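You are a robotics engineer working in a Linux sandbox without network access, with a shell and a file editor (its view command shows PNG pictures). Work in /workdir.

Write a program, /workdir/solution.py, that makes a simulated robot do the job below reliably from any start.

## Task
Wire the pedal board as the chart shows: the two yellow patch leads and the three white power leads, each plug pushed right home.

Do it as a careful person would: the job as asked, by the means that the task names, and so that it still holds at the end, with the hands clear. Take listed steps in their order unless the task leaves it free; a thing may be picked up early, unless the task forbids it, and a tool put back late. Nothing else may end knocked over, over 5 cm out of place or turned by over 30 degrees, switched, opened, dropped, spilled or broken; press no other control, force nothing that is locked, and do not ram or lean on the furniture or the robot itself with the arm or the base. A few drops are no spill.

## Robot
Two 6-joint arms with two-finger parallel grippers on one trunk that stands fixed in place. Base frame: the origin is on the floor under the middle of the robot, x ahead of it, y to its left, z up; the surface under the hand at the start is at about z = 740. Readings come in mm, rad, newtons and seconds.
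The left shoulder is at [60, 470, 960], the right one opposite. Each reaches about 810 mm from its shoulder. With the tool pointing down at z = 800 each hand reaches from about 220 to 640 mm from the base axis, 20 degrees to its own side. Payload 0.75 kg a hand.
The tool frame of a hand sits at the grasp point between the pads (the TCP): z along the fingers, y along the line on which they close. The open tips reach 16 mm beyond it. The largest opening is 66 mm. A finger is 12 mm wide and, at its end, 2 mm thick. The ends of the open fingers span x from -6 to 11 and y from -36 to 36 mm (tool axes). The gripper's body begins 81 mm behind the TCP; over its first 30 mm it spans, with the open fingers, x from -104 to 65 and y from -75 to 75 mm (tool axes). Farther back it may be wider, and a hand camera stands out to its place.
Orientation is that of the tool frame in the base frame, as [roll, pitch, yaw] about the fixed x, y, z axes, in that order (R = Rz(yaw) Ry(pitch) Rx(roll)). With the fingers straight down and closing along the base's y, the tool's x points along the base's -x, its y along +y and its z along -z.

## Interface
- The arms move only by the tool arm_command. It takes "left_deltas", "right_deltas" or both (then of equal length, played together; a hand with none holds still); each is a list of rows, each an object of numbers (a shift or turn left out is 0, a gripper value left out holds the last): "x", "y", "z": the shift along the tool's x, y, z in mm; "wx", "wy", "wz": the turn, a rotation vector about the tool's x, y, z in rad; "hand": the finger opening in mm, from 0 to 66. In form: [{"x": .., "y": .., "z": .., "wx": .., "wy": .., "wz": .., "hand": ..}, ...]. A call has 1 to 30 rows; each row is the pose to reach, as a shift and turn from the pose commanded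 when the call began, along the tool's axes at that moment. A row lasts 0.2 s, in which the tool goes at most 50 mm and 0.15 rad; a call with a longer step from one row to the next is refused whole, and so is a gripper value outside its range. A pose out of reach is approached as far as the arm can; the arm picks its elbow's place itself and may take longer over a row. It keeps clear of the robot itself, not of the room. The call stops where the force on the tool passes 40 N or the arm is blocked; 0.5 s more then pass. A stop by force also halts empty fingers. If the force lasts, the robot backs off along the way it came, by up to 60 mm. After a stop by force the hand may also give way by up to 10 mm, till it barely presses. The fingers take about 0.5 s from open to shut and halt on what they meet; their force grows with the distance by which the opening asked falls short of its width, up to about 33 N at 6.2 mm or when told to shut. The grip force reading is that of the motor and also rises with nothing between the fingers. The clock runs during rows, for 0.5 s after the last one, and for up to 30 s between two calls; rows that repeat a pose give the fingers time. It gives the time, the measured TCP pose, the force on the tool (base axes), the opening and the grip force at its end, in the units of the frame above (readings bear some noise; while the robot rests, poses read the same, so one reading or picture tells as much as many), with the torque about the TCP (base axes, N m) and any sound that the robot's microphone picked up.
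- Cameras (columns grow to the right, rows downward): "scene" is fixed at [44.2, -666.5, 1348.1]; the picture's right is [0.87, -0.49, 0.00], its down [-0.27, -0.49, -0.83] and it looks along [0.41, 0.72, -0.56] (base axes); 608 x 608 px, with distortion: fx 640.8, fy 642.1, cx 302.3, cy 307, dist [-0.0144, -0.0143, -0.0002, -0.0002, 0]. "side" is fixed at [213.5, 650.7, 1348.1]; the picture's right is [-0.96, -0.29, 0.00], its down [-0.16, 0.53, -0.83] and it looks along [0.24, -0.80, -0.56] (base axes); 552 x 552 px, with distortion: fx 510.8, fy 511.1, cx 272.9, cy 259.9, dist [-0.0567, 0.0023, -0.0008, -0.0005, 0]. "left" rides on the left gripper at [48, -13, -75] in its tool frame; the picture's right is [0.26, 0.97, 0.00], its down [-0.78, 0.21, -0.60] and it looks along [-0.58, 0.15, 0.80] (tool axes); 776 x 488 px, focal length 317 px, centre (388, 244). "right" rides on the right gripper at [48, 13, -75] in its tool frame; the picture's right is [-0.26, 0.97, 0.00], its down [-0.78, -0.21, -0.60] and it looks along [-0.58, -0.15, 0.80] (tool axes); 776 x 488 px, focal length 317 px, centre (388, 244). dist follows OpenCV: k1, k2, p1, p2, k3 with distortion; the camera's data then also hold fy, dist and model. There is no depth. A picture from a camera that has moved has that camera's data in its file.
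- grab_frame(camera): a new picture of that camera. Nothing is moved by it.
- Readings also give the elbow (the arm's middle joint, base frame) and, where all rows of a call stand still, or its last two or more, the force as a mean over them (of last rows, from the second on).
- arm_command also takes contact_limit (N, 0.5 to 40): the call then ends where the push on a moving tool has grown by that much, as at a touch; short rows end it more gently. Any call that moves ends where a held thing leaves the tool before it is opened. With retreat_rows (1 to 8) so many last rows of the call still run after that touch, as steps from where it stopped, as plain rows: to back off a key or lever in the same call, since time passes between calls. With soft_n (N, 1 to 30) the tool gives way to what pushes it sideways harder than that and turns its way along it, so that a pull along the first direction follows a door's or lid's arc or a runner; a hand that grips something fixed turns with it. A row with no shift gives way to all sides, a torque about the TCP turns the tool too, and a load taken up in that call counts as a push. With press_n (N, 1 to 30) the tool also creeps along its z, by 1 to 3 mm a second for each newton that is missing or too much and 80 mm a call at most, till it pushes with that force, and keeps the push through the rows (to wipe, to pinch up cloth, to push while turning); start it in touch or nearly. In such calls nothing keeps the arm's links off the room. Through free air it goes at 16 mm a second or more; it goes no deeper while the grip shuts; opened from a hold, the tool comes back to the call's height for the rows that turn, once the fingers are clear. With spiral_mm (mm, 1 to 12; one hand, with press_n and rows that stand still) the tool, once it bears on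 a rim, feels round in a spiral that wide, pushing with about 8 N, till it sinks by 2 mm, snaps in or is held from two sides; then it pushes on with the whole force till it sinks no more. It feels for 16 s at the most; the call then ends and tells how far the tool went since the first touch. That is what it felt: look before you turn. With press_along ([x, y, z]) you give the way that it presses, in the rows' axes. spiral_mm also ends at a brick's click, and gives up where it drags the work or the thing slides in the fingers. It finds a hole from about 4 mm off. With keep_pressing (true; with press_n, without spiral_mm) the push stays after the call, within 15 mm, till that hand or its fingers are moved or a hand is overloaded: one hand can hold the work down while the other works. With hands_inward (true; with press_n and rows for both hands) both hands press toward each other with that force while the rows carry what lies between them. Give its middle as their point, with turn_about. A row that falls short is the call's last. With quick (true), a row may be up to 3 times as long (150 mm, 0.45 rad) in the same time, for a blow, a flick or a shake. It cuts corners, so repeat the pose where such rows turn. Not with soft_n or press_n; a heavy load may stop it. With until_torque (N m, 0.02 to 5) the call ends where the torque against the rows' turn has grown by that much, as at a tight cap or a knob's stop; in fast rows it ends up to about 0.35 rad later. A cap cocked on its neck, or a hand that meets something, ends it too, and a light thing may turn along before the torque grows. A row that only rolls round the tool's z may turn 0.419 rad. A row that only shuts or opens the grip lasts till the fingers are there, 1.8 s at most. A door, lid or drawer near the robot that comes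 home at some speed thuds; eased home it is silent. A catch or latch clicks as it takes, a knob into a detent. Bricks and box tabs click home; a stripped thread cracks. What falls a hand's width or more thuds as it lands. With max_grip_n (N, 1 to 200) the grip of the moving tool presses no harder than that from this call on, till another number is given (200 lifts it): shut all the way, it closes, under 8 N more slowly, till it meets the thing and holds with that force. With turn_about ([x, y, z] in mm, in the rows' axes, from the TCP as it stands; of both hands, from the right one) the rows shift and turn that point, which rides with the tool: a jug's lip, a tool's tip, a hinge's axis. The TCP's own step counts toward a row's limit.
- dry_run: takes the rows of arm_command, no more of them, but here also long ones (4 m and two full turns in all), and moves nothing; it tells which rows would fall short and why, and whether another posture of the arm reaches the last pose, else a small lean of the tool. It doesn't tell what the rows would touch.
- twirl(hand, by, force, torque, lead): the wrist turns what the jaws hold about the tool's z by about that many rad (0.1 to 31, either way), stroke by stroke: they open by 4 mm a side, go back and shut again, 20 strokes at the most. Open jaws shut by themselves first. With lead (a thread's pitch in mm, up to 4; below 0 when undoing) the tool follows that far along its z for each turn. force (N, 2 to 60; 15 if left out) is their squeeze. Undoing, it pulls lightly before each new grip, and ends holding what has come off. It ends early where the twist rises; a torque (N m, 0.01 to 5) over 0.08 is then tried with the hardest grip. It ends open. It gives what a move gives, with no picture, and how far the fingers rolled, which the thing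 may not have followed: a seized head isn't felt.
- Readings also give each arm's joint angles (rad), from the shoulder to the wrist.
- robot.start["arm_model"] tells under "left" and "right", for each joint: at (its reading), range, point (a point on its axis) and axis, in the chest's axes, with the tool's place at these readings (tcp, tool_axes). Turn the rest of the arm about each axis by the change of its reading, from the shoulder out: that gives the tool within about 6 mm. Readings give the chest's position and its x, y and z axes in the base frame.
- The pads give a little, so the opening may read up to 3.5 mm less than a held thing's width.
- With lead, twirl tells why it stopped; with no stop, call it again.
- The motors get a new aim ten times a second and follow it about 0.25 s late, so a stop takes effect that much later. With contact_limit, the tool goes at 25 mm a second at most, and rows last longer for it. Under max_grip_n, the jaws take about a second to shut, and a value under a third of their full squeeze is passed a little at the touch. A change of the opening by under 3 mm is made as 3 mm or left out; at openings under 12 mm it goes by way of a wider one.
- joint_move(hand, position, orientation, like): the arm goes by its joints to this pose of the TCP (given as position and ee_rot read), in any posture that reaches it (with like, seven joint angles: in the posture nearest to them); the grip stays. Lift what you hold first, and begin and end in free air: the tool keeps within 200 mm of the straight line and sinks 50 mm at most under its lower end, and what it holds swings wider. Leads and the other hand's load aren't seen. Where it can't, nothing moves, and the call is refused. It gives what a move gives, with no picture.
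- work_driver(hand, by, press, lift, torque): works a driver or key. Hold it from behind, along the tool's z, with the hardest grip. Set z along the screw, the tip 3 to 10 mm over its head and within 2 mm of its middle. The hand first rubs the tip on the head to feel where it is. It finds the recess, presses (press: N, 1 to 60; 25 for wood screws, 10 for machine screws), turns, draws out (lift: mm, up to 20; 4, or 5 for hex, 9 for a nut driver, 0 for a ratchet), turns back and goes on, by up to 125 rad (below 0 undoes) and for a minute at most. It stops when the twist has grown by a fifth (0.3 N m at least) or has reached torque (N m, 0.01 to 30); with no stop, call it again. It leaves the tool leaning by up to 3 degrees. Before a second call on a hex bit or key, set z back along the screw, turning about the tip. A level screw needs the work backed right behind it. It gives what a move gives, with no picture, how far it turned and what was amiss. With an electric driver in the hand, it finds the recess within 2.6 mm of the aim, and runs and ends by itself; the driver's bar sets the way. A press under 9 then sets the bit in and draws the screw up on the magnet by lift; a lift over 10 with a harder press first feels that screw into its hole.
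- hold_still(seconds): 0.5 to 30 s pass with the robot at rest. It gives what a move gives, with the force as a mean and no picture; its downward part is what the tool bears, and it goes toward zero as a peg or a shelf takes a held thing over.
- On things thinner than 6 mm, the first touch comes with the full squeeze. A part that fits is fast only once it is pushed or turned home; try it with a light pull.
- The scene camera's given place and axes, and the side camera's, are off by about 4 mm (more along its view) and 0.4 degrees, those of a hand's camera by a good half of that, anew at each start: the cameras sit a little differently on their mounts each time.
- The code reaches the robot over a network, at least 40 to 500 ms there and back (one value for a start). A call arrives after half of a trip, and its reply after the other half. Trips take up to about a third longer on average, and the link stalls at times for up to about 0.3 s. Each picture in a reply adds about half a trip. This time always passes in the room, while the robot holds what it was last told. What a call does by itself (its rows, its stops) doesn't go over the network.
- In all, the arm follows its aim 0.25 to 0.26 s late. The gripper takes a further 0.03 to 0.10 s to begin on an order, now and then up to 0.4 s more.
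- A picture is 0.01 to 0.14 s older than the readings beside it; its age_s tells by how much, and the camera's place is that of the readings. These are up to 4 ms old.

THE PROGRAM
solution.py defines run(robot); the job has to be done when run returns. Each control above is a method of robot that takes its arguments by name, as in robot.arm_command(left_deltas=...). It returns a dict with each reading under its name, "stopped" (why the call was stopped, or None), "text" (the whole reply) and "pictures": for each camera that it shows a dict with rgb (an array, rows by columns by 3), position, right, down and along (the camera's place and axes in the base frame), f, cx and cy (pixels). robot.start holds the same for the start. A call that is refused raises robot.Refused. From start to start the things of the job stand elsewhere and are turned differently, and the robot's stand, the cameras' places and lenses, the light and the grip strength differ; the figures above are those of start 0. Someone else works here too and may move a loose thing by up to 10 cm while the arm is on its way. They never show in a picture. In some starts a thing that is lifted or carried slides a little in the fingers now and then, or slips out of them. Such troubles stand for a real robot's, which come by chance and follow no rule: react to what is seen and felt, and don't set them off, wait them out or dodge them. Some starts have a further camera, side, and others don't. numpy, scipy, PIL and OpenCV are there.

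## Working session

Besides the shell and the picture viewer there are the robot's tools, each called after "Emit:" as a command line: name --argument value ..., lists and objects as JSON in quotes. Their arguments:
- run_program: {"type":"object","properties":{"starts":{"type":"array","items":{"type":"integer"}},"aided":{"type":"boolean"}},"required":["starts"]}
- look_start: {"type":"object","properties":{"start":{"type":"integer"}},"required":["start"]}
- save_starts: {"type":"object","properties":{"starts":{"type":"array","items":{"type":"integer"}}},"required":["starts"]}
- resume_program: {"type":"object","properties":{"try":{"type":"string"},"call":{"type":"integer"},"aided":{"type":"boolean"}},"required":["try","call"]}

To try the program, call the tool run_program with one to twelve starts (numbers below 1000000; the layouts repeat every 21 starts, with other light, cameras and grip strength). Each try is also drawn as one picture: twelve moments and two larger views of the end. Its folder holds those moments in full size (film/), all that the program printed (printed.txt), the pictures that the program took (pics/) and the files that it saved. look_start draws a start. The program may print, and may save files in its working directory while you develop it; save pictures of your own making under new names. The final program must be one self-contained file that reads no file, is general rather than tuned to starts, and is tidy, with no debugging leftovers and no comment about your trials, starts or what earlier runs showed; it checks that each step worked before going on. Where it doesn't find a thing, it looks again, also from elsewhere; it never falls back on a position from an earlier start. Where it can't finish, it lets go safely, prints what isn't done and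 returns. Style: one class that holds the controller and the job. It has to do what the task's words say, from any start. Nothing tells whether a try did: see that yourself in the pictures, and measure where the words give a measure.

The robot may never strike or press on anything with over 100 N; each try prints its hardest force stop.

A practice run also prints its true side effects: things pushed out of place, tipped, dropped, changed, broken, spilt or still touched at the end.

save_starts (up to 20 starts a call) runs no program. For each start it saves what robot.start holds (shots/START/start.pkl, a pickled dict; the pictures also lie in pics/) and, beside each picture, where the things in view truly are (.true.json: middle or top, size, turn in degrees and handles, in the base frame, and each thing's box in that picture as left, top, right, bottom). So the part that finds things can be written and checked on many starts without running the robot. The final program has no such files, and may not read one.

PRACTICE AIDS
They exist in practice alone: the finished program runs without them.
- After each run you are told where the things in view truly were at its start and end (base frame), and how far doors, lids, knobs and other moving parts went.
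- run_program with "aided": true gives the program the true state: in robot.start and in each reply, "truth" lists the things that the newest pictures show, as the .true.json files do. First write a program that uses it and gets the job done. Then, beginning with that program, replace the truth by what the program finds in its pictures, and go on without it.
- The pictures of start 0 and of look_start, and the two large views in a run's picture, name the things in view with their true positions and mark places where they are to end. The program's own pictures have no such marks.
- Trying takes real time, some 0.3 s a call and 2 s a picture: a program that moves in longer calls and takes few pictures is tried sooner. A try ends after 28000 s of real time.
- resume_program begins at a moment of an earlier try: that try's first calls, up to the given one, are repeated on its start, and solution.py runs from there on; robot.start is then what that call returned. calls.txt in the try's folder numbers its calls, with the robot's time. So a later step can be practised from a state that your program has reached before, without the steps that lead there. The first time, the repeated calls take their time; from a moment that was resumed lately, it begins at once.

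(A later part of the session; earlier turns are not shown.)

View /workdir/tmp/v.jpg

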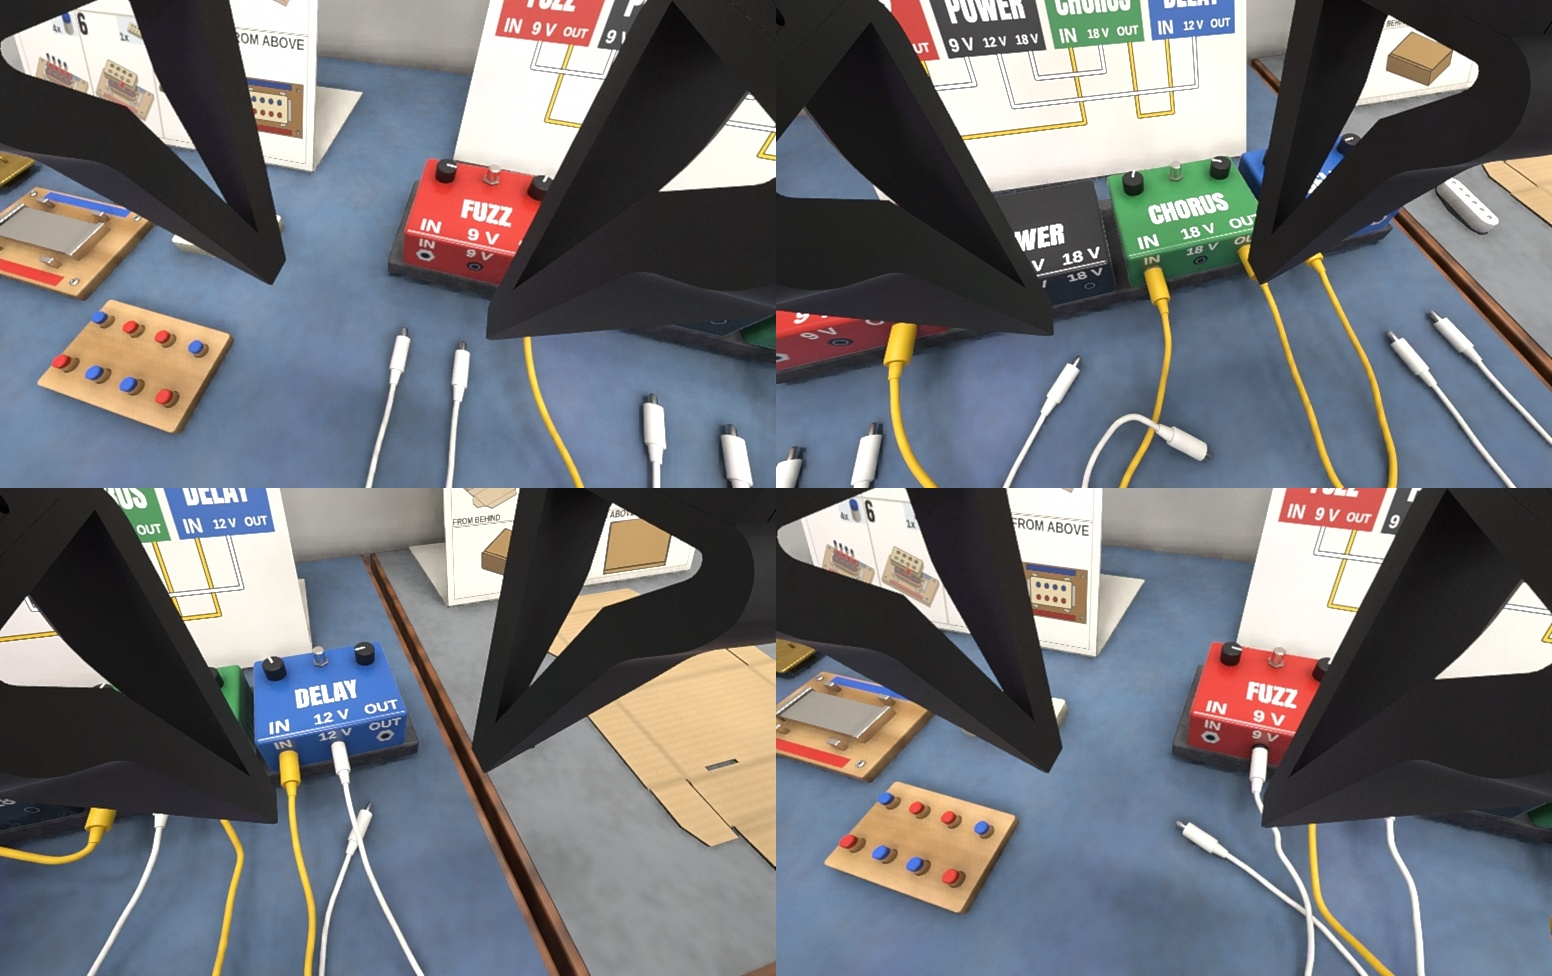

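```bash
cd /workdir; wc -l job.py dev.py; sed -n 1,420p job.py
```

```text
  870 job.py
   88 dev.py
  958 total
"""Wires the pedal board: finds the leads with the hand cameras and pushes every plug home."""
from itertools import permutations
from types import SimpleNamespace

import cv2
import numpy as np
from numpy.linalg import inv, norm
from scipy.optimize import linear_sum_assignment
from scipy.spatial.transform import Rotation

HANDS = ('left', 'right')
JOINTS = [0, 1, 3, 4, 5, 6]
EX, EY, EZ = np.eye(3)
STIFFNESS = np.array([65, 400, 330, 100, 150, 30.])  # N m a rad

# Board frame: origin in the middle of the row of sockets, x into the board, y left, z up (mm).
TOP, TABLE = 24.6, -46.0
BOXES = {'FUZZ': (195, 38.5, (200, 45, 40), ('IN', '9 V', 'OUT')),
         'POWER': (65, 58, (50, 50, 52), ('9 V', '12 V', '18 V')),
         'CHORUS': (-65, 65, (60, 150, 70), ('IN', '18 V', 'OUT')),
         'DELAY': (-195, 51, (45, 90, 185), ('IN', '12 V', 'OUT'))}
LABELS = {'IN': (11.5, 1.23, .1), '9 V': (18.3, 1.23, -.2), 'OUT': (26.1, 1.045, .4),
          '12 V': (25.3, 1.045, .2), '18 V': (25.3, 1.045, .2)}
SCALE = 3.0
VIEWS = [(-110, 200), (-110, 70), (-110, -70), (-110, -200), (-70, -270), (-70, -135), (-70, 0), (-70, 135),
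         (-70, 270), (-200, 160), (-200, 0), (-200, -160)]
TILTS = np.radians([0, 10, 20, 30, 40, 50])
WIRING = {'yellow': [('FUZZ OUT', 'CHORUS IN'), ('CHORUS OUT', 'DELAY IN')],
          'white': [('FUZZ 9 V', 'POWER 9 V'), ('POWER 12 V', 'DELAY 12 V'), ('POWER 18 V', 'CHORUS 18 V')]}
SOCKETS = {f'{name} {label}': box[0] + 40. - 40 * k for name, box in BOXES.items() for k, label in enumerate(box[3])}

# Plug frame: origin in the middle of the body's front face, x toward the tip.
BODY = {'white': 27.2, 'yellow': 26.8}
ROUNDING = 1.1
RADIUS = {'white': 5.5, 'yellow': 7.0}
TIP = {'white': 9.0, 'yellow': 30.0}

# Layout of the estimated state: board pose, then for each arm the lasting and the passing
# errors of its joint readings and the error of its camera mount.
BOARD = np.arange(4)
LASTING = {'left': np.arange(4, 10), 'right': np.arange(22, 28)}
PASSING = {h: i + 6 for h, i in LASTING.items()}
MOUNT = {h: i + 12 for h, i in LASTING.items()}


def frame(turn=np.eye(3), place=(0, 0, 0)):
    pose = np.eye(4)
    pose[:3, :3], pose[:3, 3] = turn, place
    return pose


def rot(vector):
    return cv2.Rodrigues(np.asarray(vector, float))[0]


def twist(start, end):
    """Shift and rotation vector from one pose to another, in the axes that both are given in."""
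    return np.r_[end[:3, 3] - start[:3, 3], Rotation.from_matrix(end[:3, :3] @ start[:3, :3].T).as_rotvec()]


def moved(pose, step):
    return frame(rot(step[3:]) @ pose[:3, :3], pose[:3, 3] + step[:3])


def unit(vectors):
    return vectors / (norm(vectors, axis=-1, keepdims=True) + 1e-9)


def shifted(pose, x=0., y=0., z=0.):
    return frame(pose[:3, :3], pose[:3, 3] + [x, y, z])


class Setback(Exception):
    """A step did not work; it may be tried again."""


class Unfinished(Exception):
    """The job cannot go on."""


class PedalBoardWirer:
    def __init__(self, robot):
        self.robot = robot
        self.chest = frame(place=robot.start['chest position'])
        self.landmarks = self.draw_landmarks()
        self.state = np.zeros(40)
        spread = np.r_[300, 300, 5, .3, np.tile(np.r_[[.02] * 3, [.04] * 3, [.001] * 6, [2] * 3, [.005] * 3], 2)]
        self.cov = np.diag(spread ** 2)
        self.plugs, self.arms = [], {}
        for hand in HANDS:
            model = {k: np.array(v, float) for k, v in robot.start['arm_model'][hand].items()}
            self.arms[hand] = arm = SimpleNamespace(
                axes=unit(model['axis'][JOINTS]), points=model['point'][JOINTS], zero=model['at'][JOINTS],
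                limits=model['range'][JOINTS].T,
                tool=frame(Rotation.from_matrix(model['tool_axes'].T).as_matrix(), model['tcp']),
                hold=None, tilt=0., sighted=False,
                lag=np.array([[-2.5, -20, -5, -5, -3, -5], [2.5, 6, 7, 5, 3, 5]]) / 1000)
        self.note(robot.start)
        for hand, arm in self.arms.items():
            arm.command, arm.aim = self.read_pose(hand), arm.q
            arm.mount = inv(arm.command) @ self.given_pose(robot.start['pictures'][hand])

    # ---------------------------------------------------------------- kinematics

    def note(self, reading):
        """Keep a reply; the finely read position sharpens the coarsely read joint angles."""
        self.reading = reading
        for hand, arm in self.arms.items():
            q = np.array(reading[hand + '_joint angles'])[JOINTS]
            pose, jac = self.chain(hand, q)
            arm.q = q + jac[:3].T @ np.linalg.solve(jac[:3] @ jac[:3].T + 4e3 * np.eye(3),
                                                    reading[hand + '_position'] - pose[:3, 3])

    def read_pose(self, hand):
        turn = Rotation.from_euler('xyz', self.reading[hand + '_ee_rot']).as_matrix()
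        return frame(turn, self.reading[hand + '_position'])

    @staticmethod
    def given_pose(picture):
        axes = np.array([picture['right'], picture['down'], picture['along']]).T
        return frame(Rotation.from_matrix(axes).as_matrix(), picture['position'])

    def chain(self, hand, q):
        """Tool pose and Jacobian in the base frame."""
        arm, pose, axes, points = self.arms[hand], self.chest, [], []
        for axis, point, angle in zip(arm.axes, arm.points, q - arm.zero):
            axes.append(pose[:3, :3] @ axis)
            points.append(pose[:3, :3] @ point + pose[:3, 3])
            turn = rot(axis * angle)
            pose = pose @ frame(turn, point - turn @ point)
        pose = pose @ arm.tool
        return pose, np.c_[np.cross(axes, pose[:3, 3] - np.array(points)), axes].T

    def inverse(self, hand, pose, q):
        weight = np.r_[1, 1, 1, 200, 200, 200]
        for _ in range(30):
            here, jac = self.chain(hand, q)
            miss, jac = twist(here, pose) * weight, jac * weight[:, None]
            if norm(miss) < .03:
                break
            step = np.linalg.solve(jac.T @ jac + 30 * np.eye(6), jac.T @ miss)
            q = np.clip(q + step / max(1, abs(step).max() / .4), *self.arms[hand].limits)
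        return q, norm(miss)

    def board(self, state=None):
        state = self.state if state is None else state
        return frame(rot(state[3] * EZ), state[:3] + [530, 40, 786])

    def tool(self, hand, state=None):
        """Best estimate of the true tool pose in the board frame."""
        state = self.state if state is None else state
        q = self.arms[hand].q + state[LASTING[hand]] + state[PASSING[hand]]
        return inv(self.board(state)) @ self.chain(hand, q)[0]

    def mount(self, hand, state=None):
        return moved(self.arms[hand].mount, (self.state if state is None else state)[MOUNT[hand]])

    def camera(self, hand, state=None):
        return self.tool(hand, state) @ self.mount(hand, state)

    @staticmethod
    def posed(place, tilt, yaw=0., roll=0.):
        """Tool pose with the fingers leaning forward by tilt from straight down (rad)."""
        return frame(rot(yaw * EZ) @ rot(roll * EX) @ rot(-tilt * EY) @ np.diag([-1., 1, -1]), place)

    # ---------------------------------------------------------------- motion

    def play(self, hand, poses, opening=None):
        """Command these poses of the base frame in turn; False if the robot stopped short."""
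        arm, path = self.arms[hand], []
        for last, pose in zip([arm.command] + poses, poses):
            step = twist(last, pose)
            count = int(max(norm(step[:3]) / 48, norm(step[3:]) / .14)) + 1
            path += [moved(last, step * (k + 1) / count) for k in range(count)]
        for first in range(0, len(path), 30):
            rows = []
            for pose in path[first:first + 30]:
                step = twist(np.eye(4), inv(arm.command) @ pose)
                rows.append(dict(zip(('x', 'y', 'z', 'wx', 'wy', 'wz'), map(float, step))))
                if opening is not None:
                    rows[-1]['hand'] = float(opening)
            before = arm.q
            self.note(self.robot.arm_command(**{hand + '_deltas': rows}))
            self.age(hand, abs(arm.q - before))
            arm.command = pose
            if self.reading['stopped']:
                arm.command, arm.aim = self.read_pose(hand), arm.q
                return False
        return True

    def age(self, hand, travel):
        """Widen the estimate after a move."""
        lasting, passing = LASTING[hand], PASSING[hand]
        keep = np.exp(-travel / .05) * .9
        self.state[passing] *= keep
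        self.cov[passing] *= keep[:, None]
        self.cov[:, passing] *= keep
        self.cov[passing, passing] += .0007 ** 2 * (1 - keep ** 2)
        self.cov[lasting, lasting] += .002 ** 2 * travel

    def go(self, hand, *goals, opening=None, stride=25.):
        """Move the true tool in straight lines through these poses of the board frame."""
        arm = self.arms[hand]
        error = self.state[LASTING[hand]] + self.state[PASSING[hand]]
        q = held = start = arm.q
        here, poses, aim, way = self.tool(hand), [], arm.aim, np.zeros(6)
        for goal in goals:
            step = twist(here, goal)
            count = int(max(norm(step[:3]) / stride, norm(step[3:]) / min(.1, stride / 200))) + 1
            for k in range(1, count + 1):
                q = self.inverse(hand, self.board() @ moved(here, step * k / count), q + error)[0] - error
                due = abs(q - held) > .0012
                way = np.where(due, np.sign(q - held), way)
                held = np.where(due, q, held)
                aim = np.where(way != 0, q + np.where(way > 0, arm.lag[1], arm.lag[0]), aim)
                poses.append(self.chain(hand, aim)[0])
            here = goal
        arm.aim = aim
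        if not self.play(hand, poses + poses[-1:], opening):
            raise Setback(self.reading['stopped'])
        lag = self.inverse(hand, arm.command, arm.q)[0] - arm.q
        for j in np.flatnonzero((abs(arm.q - start) > .004) & (way != 0)):
            side = int(way[j] > 0)
            arm.lag[side, j] += .4 * np.clip(lag[j] - arm.lag[side, j], -.008, .008)

    def grip(self, hand, opening, rows=2):
        self.play(hand, [self.arms[hand].command] * rows, opening)
        return self.reading[hand + '_grip_width']

    # ---------------------------------------------------------------- estimation

    @staticmethod
    def project(camera, points, lens=np.array([317.2, 387.5, 243.5])):
        seen = (points - camera[:3, 3]) @ camera[:3, :3]
        return lens[0] * seen[..., :2] / np.maximum(seen[..., 2:], 1) + lens[1:]

    @staticmethod
    def refine(misses, prior, cov, guess, free, sigma, gate):
        """Robust iterated Kalman update; misses(x) has a row (px) for each measured point."""
        x, info = guess.copy(), inv(cov)
        for k in range(9):
            miss = misses(x)
            if k % 3 == 0:
                jac = np.zeros(miss.shape + x.shape)
                for i in free:
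                    jac[..., i] = (misses(x + 1e-5 * np.eye(len(x))[i]) - miss) / 1e-5
            weight = 1 / (sigma * (1 + (norm(miss, axis=1) / max(.8, gate * .6 ** k)) ** 2)) ** 2
            weighted = (jac * weight[:, None, None]).reshape(-1, len(x)).T
            normal = weighted @ jac.reshape(-1, len(x)) + info
            x = x - np.linalg.solve(normal, weighted @ miss.ravel() + info @ (x - prior))
        cov = inv(normal)
        return x, (cov + cov.T) / 2, norm(misses(x), axis=1)

    # ---------------------------------------------------------------- seeing the board

    @staticmethod
    def draw_word(text, width, height, stroke):
        parts = []
        for letter in text:
            glyph = np.zeros((120, 140), np.uint8)
            cv2.putText(glyph, letter, (15, 100), cv2.FONT_HERSHEY_SIMPLEX, 3.2, 255, stroke, cv2.LINE_AA)
            if letter == '1':
                cv2.line(glyph, (33, 98), (68, 98), 255, stroke - 2)
            x, y, w, h = cv2.boundingRect(glyph)
            parts.append(cv2.resize(glyph[y:y + h, x:x + w], (w, 80)) if w else np.zeros((80, 20), np.uint8))
            parts.append(np.zeros((80, 9), np.uint8))
        size = round(width * SCALE), round(height * SCALE)
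        word = cv2.resize(np.hstack(parts[:-1]), size, interpolation=cv2.INTER_AREA)
        return np.pad(word, int(2 * SCALE)).astype(np.float32)

    @staticmethod
    def draw_socket(jack, on_colour):
        size = int(19 * SCALE)
        y, x = (np.mgrid[:size * 4, :size * 4] + .5) / 4 / SCALE - size / SCALE / 2
        r = np.hypot(x, y)
        if jack:
            face = (np.maximum(abs(y), abs(y) / 2 + abs(x) * .866) < 6.85) * (r > 3.7) - .1 * (r < 3.7)
        else:
            face = (abs(r - 3.65) < .35) - .1 * on_colour * (r < 6.2)
        return cv2.resize(face.astype(np.float32) * 255, (size, size), interpolation=cv2.INTER_AREA)

    def draw_landmarks(self):
        """The print on the boxes as (middle, direction of the print's down, picture)."""
        marks = []
        for name, (middle, width, _, labels) in BOXES.items():
            marks.append((np.array([36.3, middle - .3, TOP]), -EX, self.draw_word(name, width, 20.8, 25)))
            for k, label in enumerate(labels):
                y, (width, grown, shift) = middle + 40 - 40 * k, LABELS[label]
                on_top = self.draw_word(label, width * grown, 8.7 * grown + .4, 12)
                marks += [(np.array([10.7, y - shift, TOP]), -EX, on_top),
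                          (np.array([0, y - shift, 15.8]), -EZ, self.draw_word(label, width, 8.7, 12)),
                          (y * EY, -EZ, self.draw_socket('V' not in label, name != 'POWER'))]
        return marks

    @staticmethod
    def rectify(image, camera, middle, right, down, size, scale, lens=np.array([317.2, 387.5, 243.5])):
        """Square-on view of a patch of a plane, at scale px a mm."""
        matrix = np.array([[lens[0], 0, lens[1]], [0, lens[0], lens[2]], [0, 0, 1]])
        corner = middle - (right * (size[0] - 1) + down * (size[1] - 1)) / 2 / scale
        warp = matrix @ camera[:3, :3].T @ np.c_[right / scale, down / scale, corner - camera[:3, 3]]
        return cv2.warpPerspective(image, warp, size, flags=cv2.INTER_LINEAR | cv2.WARP_INVERSE_MAP)

    @staticmethod
    def peak(before, at, after):
        return np.clip((before - after) / 2 / np.minimum(before - 2 * at + after, -1e-9), -1, 1)

    def match_landmarks(self, grey, camera, reach):
        """Rows of x, y, z, column, row for the landmarks found within reach (mm) of their expected place."""
        found, pad = [], int(reach * SCALE)
        for middle, down, template in self.landmarks:
            h, w = template.shape
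            half = np.array([[1, 1], [1, -1], [-1, 1], [-1, -1]]) * [w / SCALE / 2 - 1, h / SCALE / 2 - 1]
            corners = self.project(camera, middle + half @ np.array([EY, down]))
            sight = camera[:3, 3] - middle
            facing = np.cross(EY, down) @ unit(sight)
            if facing < .2 or (corners < 0).any() or (corners >= grey.shape[::-1]).any():
                continue
            patch = self.rectify(grey, camera, middle, -EY, down, (w + 2 * pad, h + 2 * pad), SCALE)
            blur = .7 * norm(sight) / 317.2 * SCALE
            soft = cv2.GaussianBlur(template, (0, 0), blur, sigmaY=blur / max(facing, .3))
            score = cv2.matchTemplate(patch, soft, cv2.TM_CCOEFF_NORMED)
            _, best, _, (x, y) = cv2.minMaxLoc(score)
            if best > .6 and 0 < x < 2 * pad and 0 < y < 2 * pad and patch[y:y + h, x:x + w].std() > 3:
                dx, dy = x + self.peak(*score[y, x - 1:x + 2]) - pad, y + self.peak(*score[y - 1:y + 2, x]) - pad
                found.append(np.r_[middle, self.project(camera, middle + (dy * down - dx * EY) / SCALE)])
        return np.array(found)

    def track(self, hand, rgb, reaches, guess):
        """Fit the state to the print on the boxes; gives the number of good matches, state and covariance."""
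        grey, free = rgb.min(2).astype(np.float32), np.r_[BOARD, LASTING[hand], PASSING[hand], MOUNT[hand]]
        for reach in reaches:
            found = self.match_landmarks(grey, self.camera(hand, guess), reach)
            if len(found) < 2:
                return 0, self.state, self.cov
            guess, cov, miss = self.refine(lambda x: self.project(self.camera(hand, x), found[:, :3]) - found[:, 3:],
                                           self.state, self.cov, guess, free, .35, 3 * reach)
        return int((miss < 1).sum()), guess, cov

    def draw_box(self, name, scale):
        middle, _, colour, _ = BOXES[name]
        top = np.full((int(62 * SCALE), int(130 * SCALE), 3), 45, np.float32)
        top[:, int(7 * SCALE):int(123 * SCALE)] = colour
        for place, _, word in self.landmarks:
            if place[2] == TOP and abs(place[1] - middle) < 60:
                h, w = word.shape
                row, column = int((62 - place[0]) * SCALE - h / 2), int((middle - place[1] + 65) * SCALE - w / 2)
                patch = top[row:row + h, column:column + w]
                patch += (235 - patch) * word[..., None] / 255
        small = cv2.resize(top, None, fx=scale / SCALE, fy=scale / SCALE, interpolation=cv2.INTER_AREA)
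        return cv2.GaussianBlur(small, (0, 0), 1)

    def search_board(self, hand, rgb):
        """Look for the tops of the boxes anywhere on the table and track the likeliest places."""
        scale, size, middle, places = .5, (500, 200), np.array([570, 0, 786 + TOP]), []
        camera, image = self.board() @ self.camera(hand), cv2.GaussianBlur(rgb, (0, 0), 1).astype(np.float32)
        boxes = {name: self.draw_box(name, scale) for name in BOXES}
        for yaw in np.radians(np.arange(-20, 21, 5)):
            turn = rot(yaw * EZ)
            view = self.rectify(image, camera, middle, -turn @ EY, -turn @ EX, size, scale)
            for name, box in boxes.items():
                _, score, _, (x, y) = cv2.minMaxLoc(cv2.matchTemplate(view, box, cv2.TM_CCOEFF_NORMED))
                offset = np.array([y + (box.shape[0] - size[1]) / 2, x + (box.shape[1] - size[0]) / 2, 0]) / scale
                origin = middle - turn @ (offset + [31, BOXES[name][0], TOP])
                places.append((score, np.r_[origin - [530, 40, 786], yaw, self.state[4:]]))
        best = 0, self.state, self.cov
        for _, guess in sorted(places, key=lambda place: -place[0])[:5]:
            best = max(best, self.track(hand, rgb, (10, 6, 3, 2), guess), key=lambda fit: fit[0])
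            if best[0] >= 14:
                break
        return best

    def doubt_board(self, shift):
        self.cov[BOARD, BOARD] += np.array([shift, shift, 0, shift / 200]) ** 2

    def find_board(self, hand, rgb):
        """Search the whole picture for the board, which may have been moved."""
        before, cov, arm = self.board(), self.cov.copy(), self.arms[hand]
        if arm.sighted:
            self.doubt_board(60)
        count, state, spread = self.search_board(hand, rgb)
        if count < 7:
            self.cov = cov
            return False
        self.state, self.cov, arm.sighted = state, spread, True
        change = inv(self.board()) @ before
        for plug in self.loose():
            plug.pose = np.r_[(change @ np.r_[plug.pose[:3], 1])[:3], plug.pose[3] + np.arcsin(change[1, 0]), 0]
        return True

    def look(self, hand, expected=0):
        """Take a picture and let the board in it correct the estimate; insist on so many landmarks."""
        rgb = self.robot.grab_frame(camera=hand)['pictures'][hand]['rgb']
        count, state, cov = self.track(hand, rgb, (9, 4, 2) if expected else (5, 2), self.state)
        self.matches = count
        if count >= max(2, expected) and self.arms[hand].sighted:
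            self.state, self.cov = state, cov
        elif expected and not self.find_board(hand, rgb):
            raise Setback('the board is not in sight')
        return rgb

    # ---------------------------------------------------------------- seeing fingers and plugs

    def find_edges(self, image, points, normals, reach, floor):
        """For each point, the nearby place along its normal where the image falls most steeply."""
        steps = np.arange(-reach - 1, reach + 1.01, .5)
        where = (points[:, None] + normals[:, None] * steps[:, None]).astype(np.float32)
        values = cv2.remap(image, where[..., 0], where[..., 1], cv2.INTER_LINEAR, borderMode=cv2.BORDER_REPLICATE)
        fall, steps = values[:, :-2] - values[:, 2:], steps[1:-1]
        k = np.argmax((fall * np.exp(-.5 * (steps / reach) ** 2))[:, 1:-1], 1) + 1
        before, at, after = (fall[np.arange(len(k)), k + d] for d in (-1, 0, 1))
        return points + normals * (steps[k] + .5 * self.peak(before, at, after))[:, None], at > floor

    def fit_outline(self, outline, image, floor, prior, cov, free, reaches, sigma):
        """Fit outline(x), image points and their outward normals, to the edges of a bright thing."""
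        x, spread, good = prior, cov, np.zeros(1, bool)
        for reach in reaches:
            points, normals = outline(x)
            edges, good = self.find_edges(image, points, normals, reach, floor)
            if good.sum() < 8:
                return prior, cov, 0.
```

```bash
cd /workdir; sed -n 420,900p job.py
```

```text
                return prior, cov, 0.
            x, spread, miss = self.refine(lambda y: ((outline(y)[0] - edges) * normals).sum(1, keepdims=True)[good],
                                          prior, cov, x, free, sigma, 2 * reach)
        return x, spread, (miss < .9).sum() / len(good)

    def fit_fingers(self, hand, rgb):
        """Correct the camera's mount by the outline of the fingertips."""
        corners = np.array([[-11.3, 2.6, -12], [-1.5, 0, 16], [8.3, 0, 16], [8.3, 2.6, 16], [12.4, 10.9, -4]])
        corners[:, 1] += .505 * self.reading[hand + '_grip_width']
        edges = [(corners[a] * [1, side, 1], (corners[a + 1] - corners[a]) * [1, side, 1], side, t)
                 for side in (-1, 1) for a in (0, 1, 3) for t in np.linspace(.1, .9, 8 if a == 1 else 14)]
        start, along, side, t = map(np.array, zip(*edges))
        points = start + along * t[:, None]

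        def outline(x):
            camera = self.mount(hand, x)
            seen = self.project(camera, points)
            tangent = unit(self.project(camera, points + .01 * along) - seen)
            return seen, tangent[:, ::-1] * [1, -1] * side[:, None]

        image = cv2.GaussianBlur(-np.sqrt(rgb.max(2).astype(np.float32)), (0, 0), .8)
        state, cov, share = self.fit_outline(outline, image, .4, self.state, self.cov, MOUNT[hand],
                                             (16, 16, 10, 5, 3, 2), 1.5)
        if share > .5:
            self.state, self.cov = state, cov
        return share

    @staticmethod
    def plug_colour(rgb, kind):
        """Picture that is bright where the colour is that of such a plug."""
        red, green, blue = cv2.split(rgb.astype(np.float32))
        warm = np.minimum(red, green)
        return cv2.GaussianBlur(np.minimum(warm, blue) if kind == 'white' else warm - blue, (0, 0), .6)

    def plug_outline(self, camera, kind, front, axis, grown=0.):
        """Image points round a plug's body and their outward normals; front and axis may be stacks."""
        front, axis = front[..., None, :], axis[..., None, :]
        radius = RADIUS[kind] - ROUNDING
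        across = unit(np.cross(axis, camera[:3, 3] - front))
        near = np.cross(across, axis)
        s = np.linspace(0, BODY[kind], 14)[1:-1, None]
        angle = np.radians([12, 24, 36, 48, 132, 144, 156, 168])[:, None]
        parts = [(front - s * axis + side * radius * across, axis + 0 * s) for side in (-1, 1)]
        for end, angles in ((1, np.r_[angle, np.radians([[66], [82], [98], [114]])]), (-1, angle)):
            middle = front - axis * (ROUNDING if end > 0 else BODY[kind] - ROUNDING)
            bulge = -near * np.sign(((camera[:3, 3] - middle) * axis).sum(-1, keepdims=True) * end)
            parts.append((middle + radius * (np.cos(angles) * across + np.sin(angles) * bulge),
                          np.cos(angles) * bulge - np.sin(angles) * across))
        points, along = (np.concatenate(part, -2) for part in zip(*parts))
        seen = self.project(camera, points)
        normals = unit(self.project(camera, points + .01 * along) - seen)[..., ::-1] * [1, -1]
        outward = ((seen - self.project(camera, front - BODY[kind] / 2 * axis)) * normals).sum(-1, keepdims=True)
        normals *= np.sign(outward)
        local = (points - camera[:3, 3]) @ camera[:3, :3]
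        slant = np.hypot(1, (normals * local[..., :2] / local[..., 2:]).sum(-1, keepdims=True))
        return seen + normals * (ROUNDING + grown) * 317.2 / local[..., 2:] * slant, normals

    @staticmethod
    def heading(yaw, pitch=0.):
        return np.stack([np.cos(yaw) * np.cos(pitch), np.sin(yaw) * np.cos(pitch), np.sin(pitch) + 0 * yaw], -1)

    def fit_plug(self, camera, image, kind, guess, spread, reaches):
        """Fit x, y, z, yaw and pitch of a plug; gives them and the share of the outline that was seen."""
        prior = np.r_[guess, 0.]

        def outline(x):
            seen, normals = self.plug_outline(camera, kind, x[:3], self.heading(x[3], x[4]))
            return seen + normals * x[5], normals

        x, _, share = self.fit_outline(outline, image, 10, prior, np.diag(np.r_[spread, .3] ** 2), range(6),
                                       reaches, .5)
        return x[:5], share

    def find_plugs(self, hand, rgb, kind):
        """Plugs of this kind that lie on the table before the board."""
        camera, image, level = self.camera(hand), self.plug_colour(rgb, kind), TABLE + RADIUS[kind]
        middle, size = np.array([-185, 0, level]), (900, 350)
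        view = self.rectify(image, camera, middle, -EY, -EX, size, 1.)
        view = cv2.morphologyEx(view, cv2.MORPH_TOPHAT, np.ones((29, 29), np.uint8))
        thick = cv2.erode(view, cv2.getStructuringElement(cv2.MORPH_ELLIPSE, (7, 7)))
        thick = cv2.GaussianBlur(thick, (0, 0), 3)
        rows, columns = np.nonzero((thick > 12) & (thick == cv2.dilate(thick, np.ones((11, 11), np.uint8))))
        plugs = []
        for k in np.argsort(-thick[rows, columns])[:24]:
            centre = middle + [(size[1] - 1) / 2 - rows[k], (size[0] - 1) / 2 - columns[k], 0]
            yaw, slide = (a.ravel() for a in np.meshgrid(np.radians(np.arange(0, 360, 8)), np.arange(4, 24, 3.)))
            axis = self.heading(yaw)
            front = centre + axis * slide[:, None]

            def mean(points):
                where = points.astype(np.float32)
                return cv2.remap(image, where[..., 0], where[..., 1], cv2.INTER_LINEAR).mean(1)

            def on_axis(first, last):
                return self.project(camera, front[:, None] + axis[:, None] * np.linspace(first, last, 8)[:, None])

            inside, outside = (mean(self.plug_outline(camera, kind, front, axis, grown)[0]) for grown in (-2, 2.5))
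            score = inside - outside + .3 * (mean(on_axis(-30, -47)) - mean(on_axis(4, 21)))
            best = np.argmax(score)
            if inside[best] - outside[best] < 20:
                continue
            pose, share = self.fit_plug(camera, image, kind, np.r_[front[best], yaw[best], 0],
                                        [3, 3, .3, .15, .01], (4, 2))
            if share > .78 and score[best] > 90 and pose[0] < -12:
                plugs.append(SimpleNamespace(kind=kind, pose=pose, share=share, score=score[best]))
        return plugs

    def distinct(self, plugs):
        kept = []
        for plug in sorted(plugs, key=lambda plug: -plug.score * plug.share):
            if all(norm(self.plug_middle(plug.pose) - self.plug_middle(other.pose)) > 10 for other in kept):
                kept.append(plug)
        return kept

    def plug_middle(self, pose):
        return pose[:3] - 13 * self.heading(pose[3], pose[4])

    @staticmethod
    def plug_frame(pose):
        return frame(rot(pose[3] * EZ) @ rot(-pose[4] * EY), pose[:3])

    # ---------------------------------------------------------------- planning

    def strain(self, hand, pose):
        """How awkward this pose of the board frame is for the arm; infinite if it is of no use."""
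        corners = np.array([[x, side * y, z, 1] for side in (-1, 1) for x, y, z in (
            (-104, 75, -81), (65, 75, -81), (65, 75, -111), (22, 45, -40), (-20, 45, -40), (0, 15, 16))]) @ pose.T
        if ((corners[:, 0] > -3) & (corners[:, 2] < 45) & (abs(corners[:, 1]) < 280)).any():
            return np.inf
        goal = self.board() @ pose
        upright = self.posed(goal[:3, 3] + [-30, 0, 60], 0, np.arctan2(-goal[0, 1], goal[1, 1]))
        q, miss = self.inverse(hand, goal, self.inverse(hand, upright, self.arms[hand].zero)[0])
        q = q - self.state[LASTING[hand]]
        if miss > 1 or q[2] < .3 or q[4] < .22 or abs(q[3]) > 2.2 or abs(q[5]) > 2.9:
            return np.inf
        return 4 * max(0, .9 - q[2]) ** 2 + 10 * max(0, .5 - q[4]) ** 2

    def reachable(self, hand, pose):
        """The pose, drawn toward the arm's shoulder as far as needed."""
        shoulder = (inv(self.board()) @ self.chest @ np.r_[self.arms[hand].points[1], 1])[:3]
        step = 15 * unit((shoulder - pose[:3, 3]) * [1, 1, 0])
        for _ in range(25):
            if self.strain(hand, pose) < 1.2:
                break
            pose = shifted(pose, *step)
        return pose

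    def grasp_pose(self, kind, pose, tilt, up=0.):
        """Tool pose round the plug's body, with the fingertips level with its underside."""
        back = max(14, 14 + 16 * np.sin(tilt) - 8.3 * np.cos(tilt))
        rise = 16 * np.cos(tilt) + 8.3 * np.sin(tilt) - RADIUS[kind] + up
        return self.posed(pose[:3] - back * self.heading(pose[3], pose[4]) + rise * EZ, tilt, pose[3])

    def grasp_costs(self, kind, pose):
        """Strain for each hand (rows) and tilt (columns) of holding a plug in this pose."""
        return np.array([[self.strain(hand, self.grasp_pose(kind, pose, tilt)) for tilt in TILTS] for hand in HANDS])

    def socket_costs(self, kind, socket):
        return 2 * self.grasp_costs(kind, np.array([0, SOCKETS[socket], 0, 0, 0])) + [np.inf, 2, .6, .1, 0, .3]

    def loose(self, kind=None):
        return [plug for plug in self.plugs if not plug.seated and kind in (None, plug.kind)]

    def assign(self, kind, found):
        """Pair the plugs into leads and give each lead the sockets that are easiest for it."""
        def mismatch(a, b):
            gap = b.pose[:3] - a.pose[:3]
            return abs(norm(gap) - 48) + abs(gap @ self.heading(a.pose[3])) + 50 * (1 - np.cos(a.pose[3] - b.pose[3]))

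        plugs = min(permutations(found, 2 * len(WIRING[kind])),
                    key=lambda order: sum(map(mismatch, order[::2], order[1::2])))
        leads = [sorted(lead, key=lambda plug: -plug.pose[1]) for lead in zip(plugs[::2], plugs[1::2])]
        sockets = {name: self.socket_costs(kind, name) for pair in WIRING[kind] for name in pair}
        grasps = {id(plug): self.grasp_costs(kind, plug.pose) for plug in plugs}

        def effort(lead, pair):
            ways = [abs(plug.pose[1] - SOCKETS[name]) for plug, name in zip(lead, pair)]
            return min(ways) / 50 + max(ways) / 200 + sum(
                min((grasps[id(plug)] + sockets[name]).min(), sockets[name].min() + 3) for plug, name in zip(lead, pair))

        for lead, pair in zip(leads, min(permutations(WIRING[kind]), key=lambda pairs: sum(map(effort, leads, pairs)))):
            for plug, partner, name in zip(lead, lead[::-1], pair):
                plug.partner, plug.socket, plug.seated, plug.slack, plug.setbacks = partner, name, False, 3, 0
                self.plugs.append(plug)

    def next_plug(self):
        """Finish a lead that is begun; else take the lead that will cover the fewest loose plugs."""
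        def rank(plug):
            span = [y for end in (plug, plug.partner) for y in (end.pose[1], SOCKETS[end.socket])]
            covered = sum(min(span) - 15 < other.pose[1] < max(span) + 15 for other in self.loose()
                          if other is not plug and other is not plug.partner)
            begun = plug.partner.seated or plug.slack > 3 or plug.partner.slack > 3
            return plug.setbacks // 3, not begun, covered, abs(plug.pose[1] - SOCKETS[plug.socket])

        return min(self.loose(), key=rank)

    def staging(self, plug, grasps, sockets):
        """Where to lay a plug that no arm can take to its socket at once; gives that pose and the costs."""
        best = np.inf, None, None
        for x in (-65, -100):
            for y in np.arange(-240, 241, 20.):
                pose = np.array([x, y, TABLE + RADIUS[plug.kind], 0, 0])
                gaps = [abs(other.pose[1] - y) for other in self.loose() if other is not plug]
                cost = (abs(y - plug.pose[1]) + abs(y - SOCKETS[plug.socket]) - x) / 200
                cost += max(0, 40 - min(gaps, default=40)) / 5 + max(0, abs(y - plug.partner.pose[1]) - 230) / 20
                if cost < best[0] and min(plug.pose[1], SOCKETS[plug.socket]) - 90 < y < max(
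                        plug.pose[1], SOCKETS[plug.socket]) + 90:
                    there = self.grasp_costs(plug.kind, pose)
                    carry = grasps + there + [.4, .2, .1, 0, 0, .2]
                    best = min(best, (cost + carry.min() + (there + sockets).min(), pose, carry), key=lambda b: b[0])
        return best

    # ---------------------------------------------------------------- moving about

    def park(self, hand):
        home = inv(self.board()) @ self.posed([330, 400 if hand == 'left' else -400, 980], 0)
        here = self.tool(hand)
        if norm(home[:3, 3] - here[:3, 3]) > 60:
            self.go(hand, shifted(here, z=max(0, 90 - here[2, 3])), home, stride=45)

    def travel(self, hand, goal, level, opening=None, stride=40.):
        """Go up to this level at least, across and down to the goal, with the other arm out of the way."""
        other = HANDS[hand == 'left']
        nearest = [(self.board() @ pose)[1, 3] for pose in (self.tool(hand), goal)]
        if min(abs(y - self.read_pose(other)[1, 3]) for y in nearest) < 300:
            self.park(other)
        ends = [shifted(pose, z=max(0, level - pose[2, 3])) for pose in (self.tool(hand), goal)]
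        self.go(hand, *ends, goal, opening=opening, stride=stride)

    def press(self, hand, force, lead=0.):
        """Square the held plug up where it is and load the joints so that it pushes straight with this force (N)."""
        arm, plug = self.arms[hand], self.held(hand)
        error = self.state[LASTING[hand]] + self.state[PASSING[hand]]
        mouth = plug[:3, 3] - plug[:3, 0] * plug[0, 3]
        goal = self.board() @ frame(place=np.r_[plug[0, 3] + lead, mouth[1:]]) @ inv(arm.hold)
        q = self.inverse(hand, goal, arm.q + error)[0] - error
        jac, ahead = self.chain(hand, q)[1], self.board()[:3, 0]
        torque = force * jac.T @ np.r_[ahead, np.cross(goal[:3, :3] @ arm.hold[:3, 3], ahead)] / 1000
        way = np.linalg.solve(jac, np.r_[ahead, 0, 0, 0])
        lag = np.r_[np.where(way > 0, arm.lag[1], arm.lag[0])[:3], arm.lag.mean(0)[3:]]
        aim, arm.aim = arm.aim, q + lag + torque / STIFFNESS
        return self.play(hand, [self.chain(hand, aim + (arm.aim - aim) * t)[0] for t in (.5, 1, 1)])

    # ---------------------------------------------------------------- finding the work

    def prepare(self):
        """Calibrate both cameras on the fingers and on the board."""
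        for hand in HANDS:
            rgb = self.robot.start['pictures'][hand]['rgb']
            self.fit_fingers(hand, rgb)
            self.find_board(hand, rgb)
        for hand, side in zip(HANDS, (1, -1)):
            for x, y in ((380, 130), (340, 230), (330, 60), (420, 200)):
                if not self.arms[hand].sighted:
                    self.travel(hand, inv(self.board()) @ self.posed([x, y * side, 990], 0), 150)
                    self.find_board(hand, self.look(hand))
            if not self.arms[hand].sighted:
                raise Unfinished('the pedal board was not found')

    def survey(self, x, y, kinds):
        """Look down on this place of the table; gives the plugs seen."""
        hand = HANDS[int((self.board() @ [x, y, 0, 1])[1] < 0)]
        self.travel(hand, self.reachable(hand, self.posed([x, y, 140], 0)), 100, 66)
        rgb = self.look(hand, 6)
        return [plug for kind in kinds for plug in self.find_plugs(hand, rgb, kind)]

    def find_leads(self):
        found = []
        for k, (x, y) in enumerate(VIEWS):
            found = self.distinct(found + self.survey(x, y, RADIUS))
            if k >= 3 and all(sum(plug.kind == kind for plug in found) >= 2 * len(WIRING[kind]) for kind in WIRING):
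                break
        else:
            raise Unfinished('not all plugs were found')
        for kind in WIRING:
            self.assign(kind, [plug for plug in found if plug.kind == kind][:8])

    def locate(self, plug):
        """Find the loose plugs of this one's kind again and tell which is which."""
        known, found = self.loose(plug.kind), []

        def cost(old, new):
            if new is None:
                return 12
            turn = norm(self.heading(old.pose[3]) - self.heading(new.pose[3]))
            return np.log1p(((norm(old.pose[:2] - new.pose[:2]) + 20 * turn) / old.slack) ** 2)

        views, missing = list(VIEWS), known
        for k in range(len(VIEWS) + 2):
            target = max(missing, key=lambda other: abs(other.pose[1] - plug.pose[1])).pose
            view = (min(target[0] - 50, -100), target[1]) if k < 2 else min(views, key=lambda v: abs(v[1] - target[1]))
            views = [other for other in views if other != view]
            found = self.distinct(found + self.survey(*view, [plug.kind]))
            costs = np.array([[cost(old, new) for new in found + [None] * len(known)] for old in known])
            matched = [(found + [None] * len(known))[i] for i in linear_sum_assignment(costs)[1]]
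            missing = [old for old, new in zip(known, matched) if new is None]
            if not missing:
                break
        for old, new in zip(known, matched):
            if new is not None:
                old.pose, old.slack = new.pose, 3
        if any(old is plug for old in missing):
            raise Setback('the plug is not to be seen')

    # ---------------------------------------------------------------- handling a plug

    def held(self, hand):
        return self.tool(hand) @ self.arms[hand].hold

    def check_grip(self, hand, kind):
        if abs(self.reading[hand + '_grip_width'] - (2 * RADIUS[kind] - 1.5)) > 1.6:
            raise Setback('the fingers do not hold the plug')

    def see_hold(self, hand, kind, rgb):
        """Measure how the plug sits between the fingers."""
        arm = self.arms[hand]
        self.check_grip(hand, kind)
        upright = self.posed([0, 0, 0], arm.tilt)
        plug = upright @ arm.hold
        guess = np.array([plug[0, 3], 0, plug[2, 3], 0, np.arcsin(plug[2, 0])])
        pose, share = self.fit_plug(upright @ self.mount(hand), self.plug_colour(rgb, kind), kind, guess,
                                    [3, .3, 3, .006, .1], (12, 8, 4, 2))
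        if share < .5:
            raise Setback('the plug sits badly in the fingers')
        arm.hold = inv(upright) @ self.plug_frame(pose)

    def pick(self, hand, plug, tilt):
        kind, arm, level = plug.kind, self.arms[hand], TABLE + RADIUS[plug.kind]
        self.travel(hand, self.grasp_pose(kind, plug.pose, tilt, 55), 70, 30)
        for up, opening in ((20, 30), (6, 2 * RADIUS[kind] + 9)):
            rgb = self.look(hand)
            pose, share = self.fit_plug(self.camera(hand), self.plug_colour(rgb, kind), kind, plug.pose,
                                        [3, 3, 1.5, .1, .05], (12, 12, 6, 3, 2))
            if share < .55:
                raise Setback('the plug is not where it was')
            plug.pose = pose if self.plug_middle(pose)[2] > level + 2.5 else np.r_[pose[:2], level, pose[3], 0]
            self.go(hand, self.grasp_pose(kind, plug.pose, tilt, up), opening=opening, stride=12)
        goal = self.grasp_pose(kind, plug.pose, tilt, -.5)
        for _ in range(3):
            self.go(hand, goal, stride=10)
            miss = (inv(self.plug_frame(plug.pose)) @ (self.tool(hand) - goal))[:3, 3]
            if (abs(miss) < [2.5, 2, 1.5]).all():
                break
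        plug.slack, plug.partner.slack = 30, 60
        self.grip(hand, 0, 3)
        self.check_grip(hand, kind)
        arm.tilt, arm.hold = tilt, inv(self.grasp_pose(kind, np.zeros(5), tilt))

    def lay(self, hand, plug, pose):
        """Put the held plug down on the table."""
        goal = self.grasp_pose(plug.kind, pose, self.arms[hand].tilt, 1.5)
        self.travel(hand, shifted(goal, z=10), min(30, goal[2, 3] + norm(goal[:2, 3] - self.tool(hand)[:2, 3])), stride=20)
        self.go(hand, goal, stride=6)
        plug.pose = pose
        self.release(hand)

    def release(self, hand):
        self.arms[hand].hold = None
        self.grip(hand, min(66, max(22, self.reading[hand + '_grip_width'] + 12)))
        here = self.tool(hand)
        self.go(hand, shifted(here, z=max(0, 60 - here[2, 3])), stride=20)

    def enter(self, hand, plug):
        """Bring the held plug's tip into the mouth of its socket."""
        arm, kind = self.arms[hand], plug.kind

        def tip_at(x, y=0., z=0.):
            return frame(place=[x - TIP[kind], SOCKETS[plug.socket] + y, z]) @ inv(arm.hold)

        self.travel(hand, tip_at(-15, 0, 30), 45, stride=20)
        plug.pose = np.r_[self.held(hand)[:2, 3], plug.pose[2], 0, 0]
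        self.see_hold(hand, kind, self.look(hand, 3))
        for y, z in ((0, 0), (0, 0), (0, 2), (0, -2), (2, 0), (-2, 0), (2, 2), (-2, -2), (-2, 2), (2, -2)):
            self.go(hand, tip_at(-12, y, z), tip_at(-9, y, z), stride=10)
            self.see_hold(hand, kind, self.look(hand))
            for x in (-5, -2, .5):
                self.go(hand, tip_at(x, y, z), stride=5)
            depths = []
            for force in (4, 7, 9):
                self.press(hand, force)
                depths.append(self.held(hand)[0, 3] + TIP[kind])
                if depths[-1] > 3.5 or depths[-1] > max(2, depths[0] + 1.2):
                    return
            self.press(hand, 0)
            self.go(hand, shifted(self.tool(hand), x=-6), stride=5)
        raise Setback('the plug does not find its socket')

    def push_home(self, hand, plug):
        """Push harder whenever the plug stops, until it stays flush under a firm push."""
        force = 10
        for _ in range(30):
            before = self.held(hand)[0, 3]
            if not self.press(hand, force, 1.):
                break
            gap = -self.held(hand)[0, 3]
            if gap < -3 or before + gap > -.4 and force >= (16 if gap < 1.5 else 22):
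                break
            if before + gap > -1.5:
                force = min(force + 2, 22)
        self.press(hand, 0)
        self.doubt_board(1.5)
        self.see_hold(hand, plug.kind, self.look(hand))
        return self.held(hand)[0, 3] > -1.5

    def wire(self, plug):
        """Take the plug to its socket, or to a place from where an arm can."""
        self.locate(plug)
        grasps, sockets = self.grasp_costs(plug.kind, plug.pose), self.socket_costs(plug.kind, plug.socket)
        costs, stage = grasps + sockets, None
        if costs.min() > sockets.min() + 2.5:
            _, spot, carry = self.staging(plug, grasps, sockets)
            if spot is not None:
                stage, costs = spot, carry
        if np.isinf(costs.min()):
            raise Setback('the plug is out of reach')
        side, k = np.unravel_index(costs.argmin(), costs.shape)
        hand = HANDS[side]
        self.pick(hand, plug, TILTS[k])
        if stage is not None:
            return self.lay(hand, plug, stage)
        self.enter(hand, plug)
        if not any(self.push_home(hand, plug) for _ in range(2)):
            raise Setback('the plug does not go home')
        plug.seated, plug.pose = True, np.array([0, SOCKETS[plug.socket], 0, 0, 0])
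        self.release(hand)

    def recover(self, plug):
        """After a setback, put down what is held and lift the hands."""
        for hand, arm in self.arms.items():
            if arm.hold is not None and self.reading[hand + '_grip_width'] > 5:
                clear = min(0, -TIP[plug.kind] - 25 - self.held(hand)[0, 3])
                self.go(hand, shifted(self.tool(hand), x=clear), stride=8)
                self.lay(hand, plug, np.array([-70, self.held(hand)[1, 3], TABLE + RADIUS[plug.kind], 0, 0]))
            elif self.tool(hand)[2, 3] < 55:
                self.release(hand)

    def run(self):
        self.prepare()
        self.find_leads()
        for _ in range(24):
            if not self.loose():
                break
            plug = self.next_plug()
            try:
                self.wire(plug)
            except Setback as why:
                print(f'{plug.socket}: {why}')
                plug.setbacks += 1
                self.recover(plug)
        for hand in HANDS:
            self.park(hand)
```

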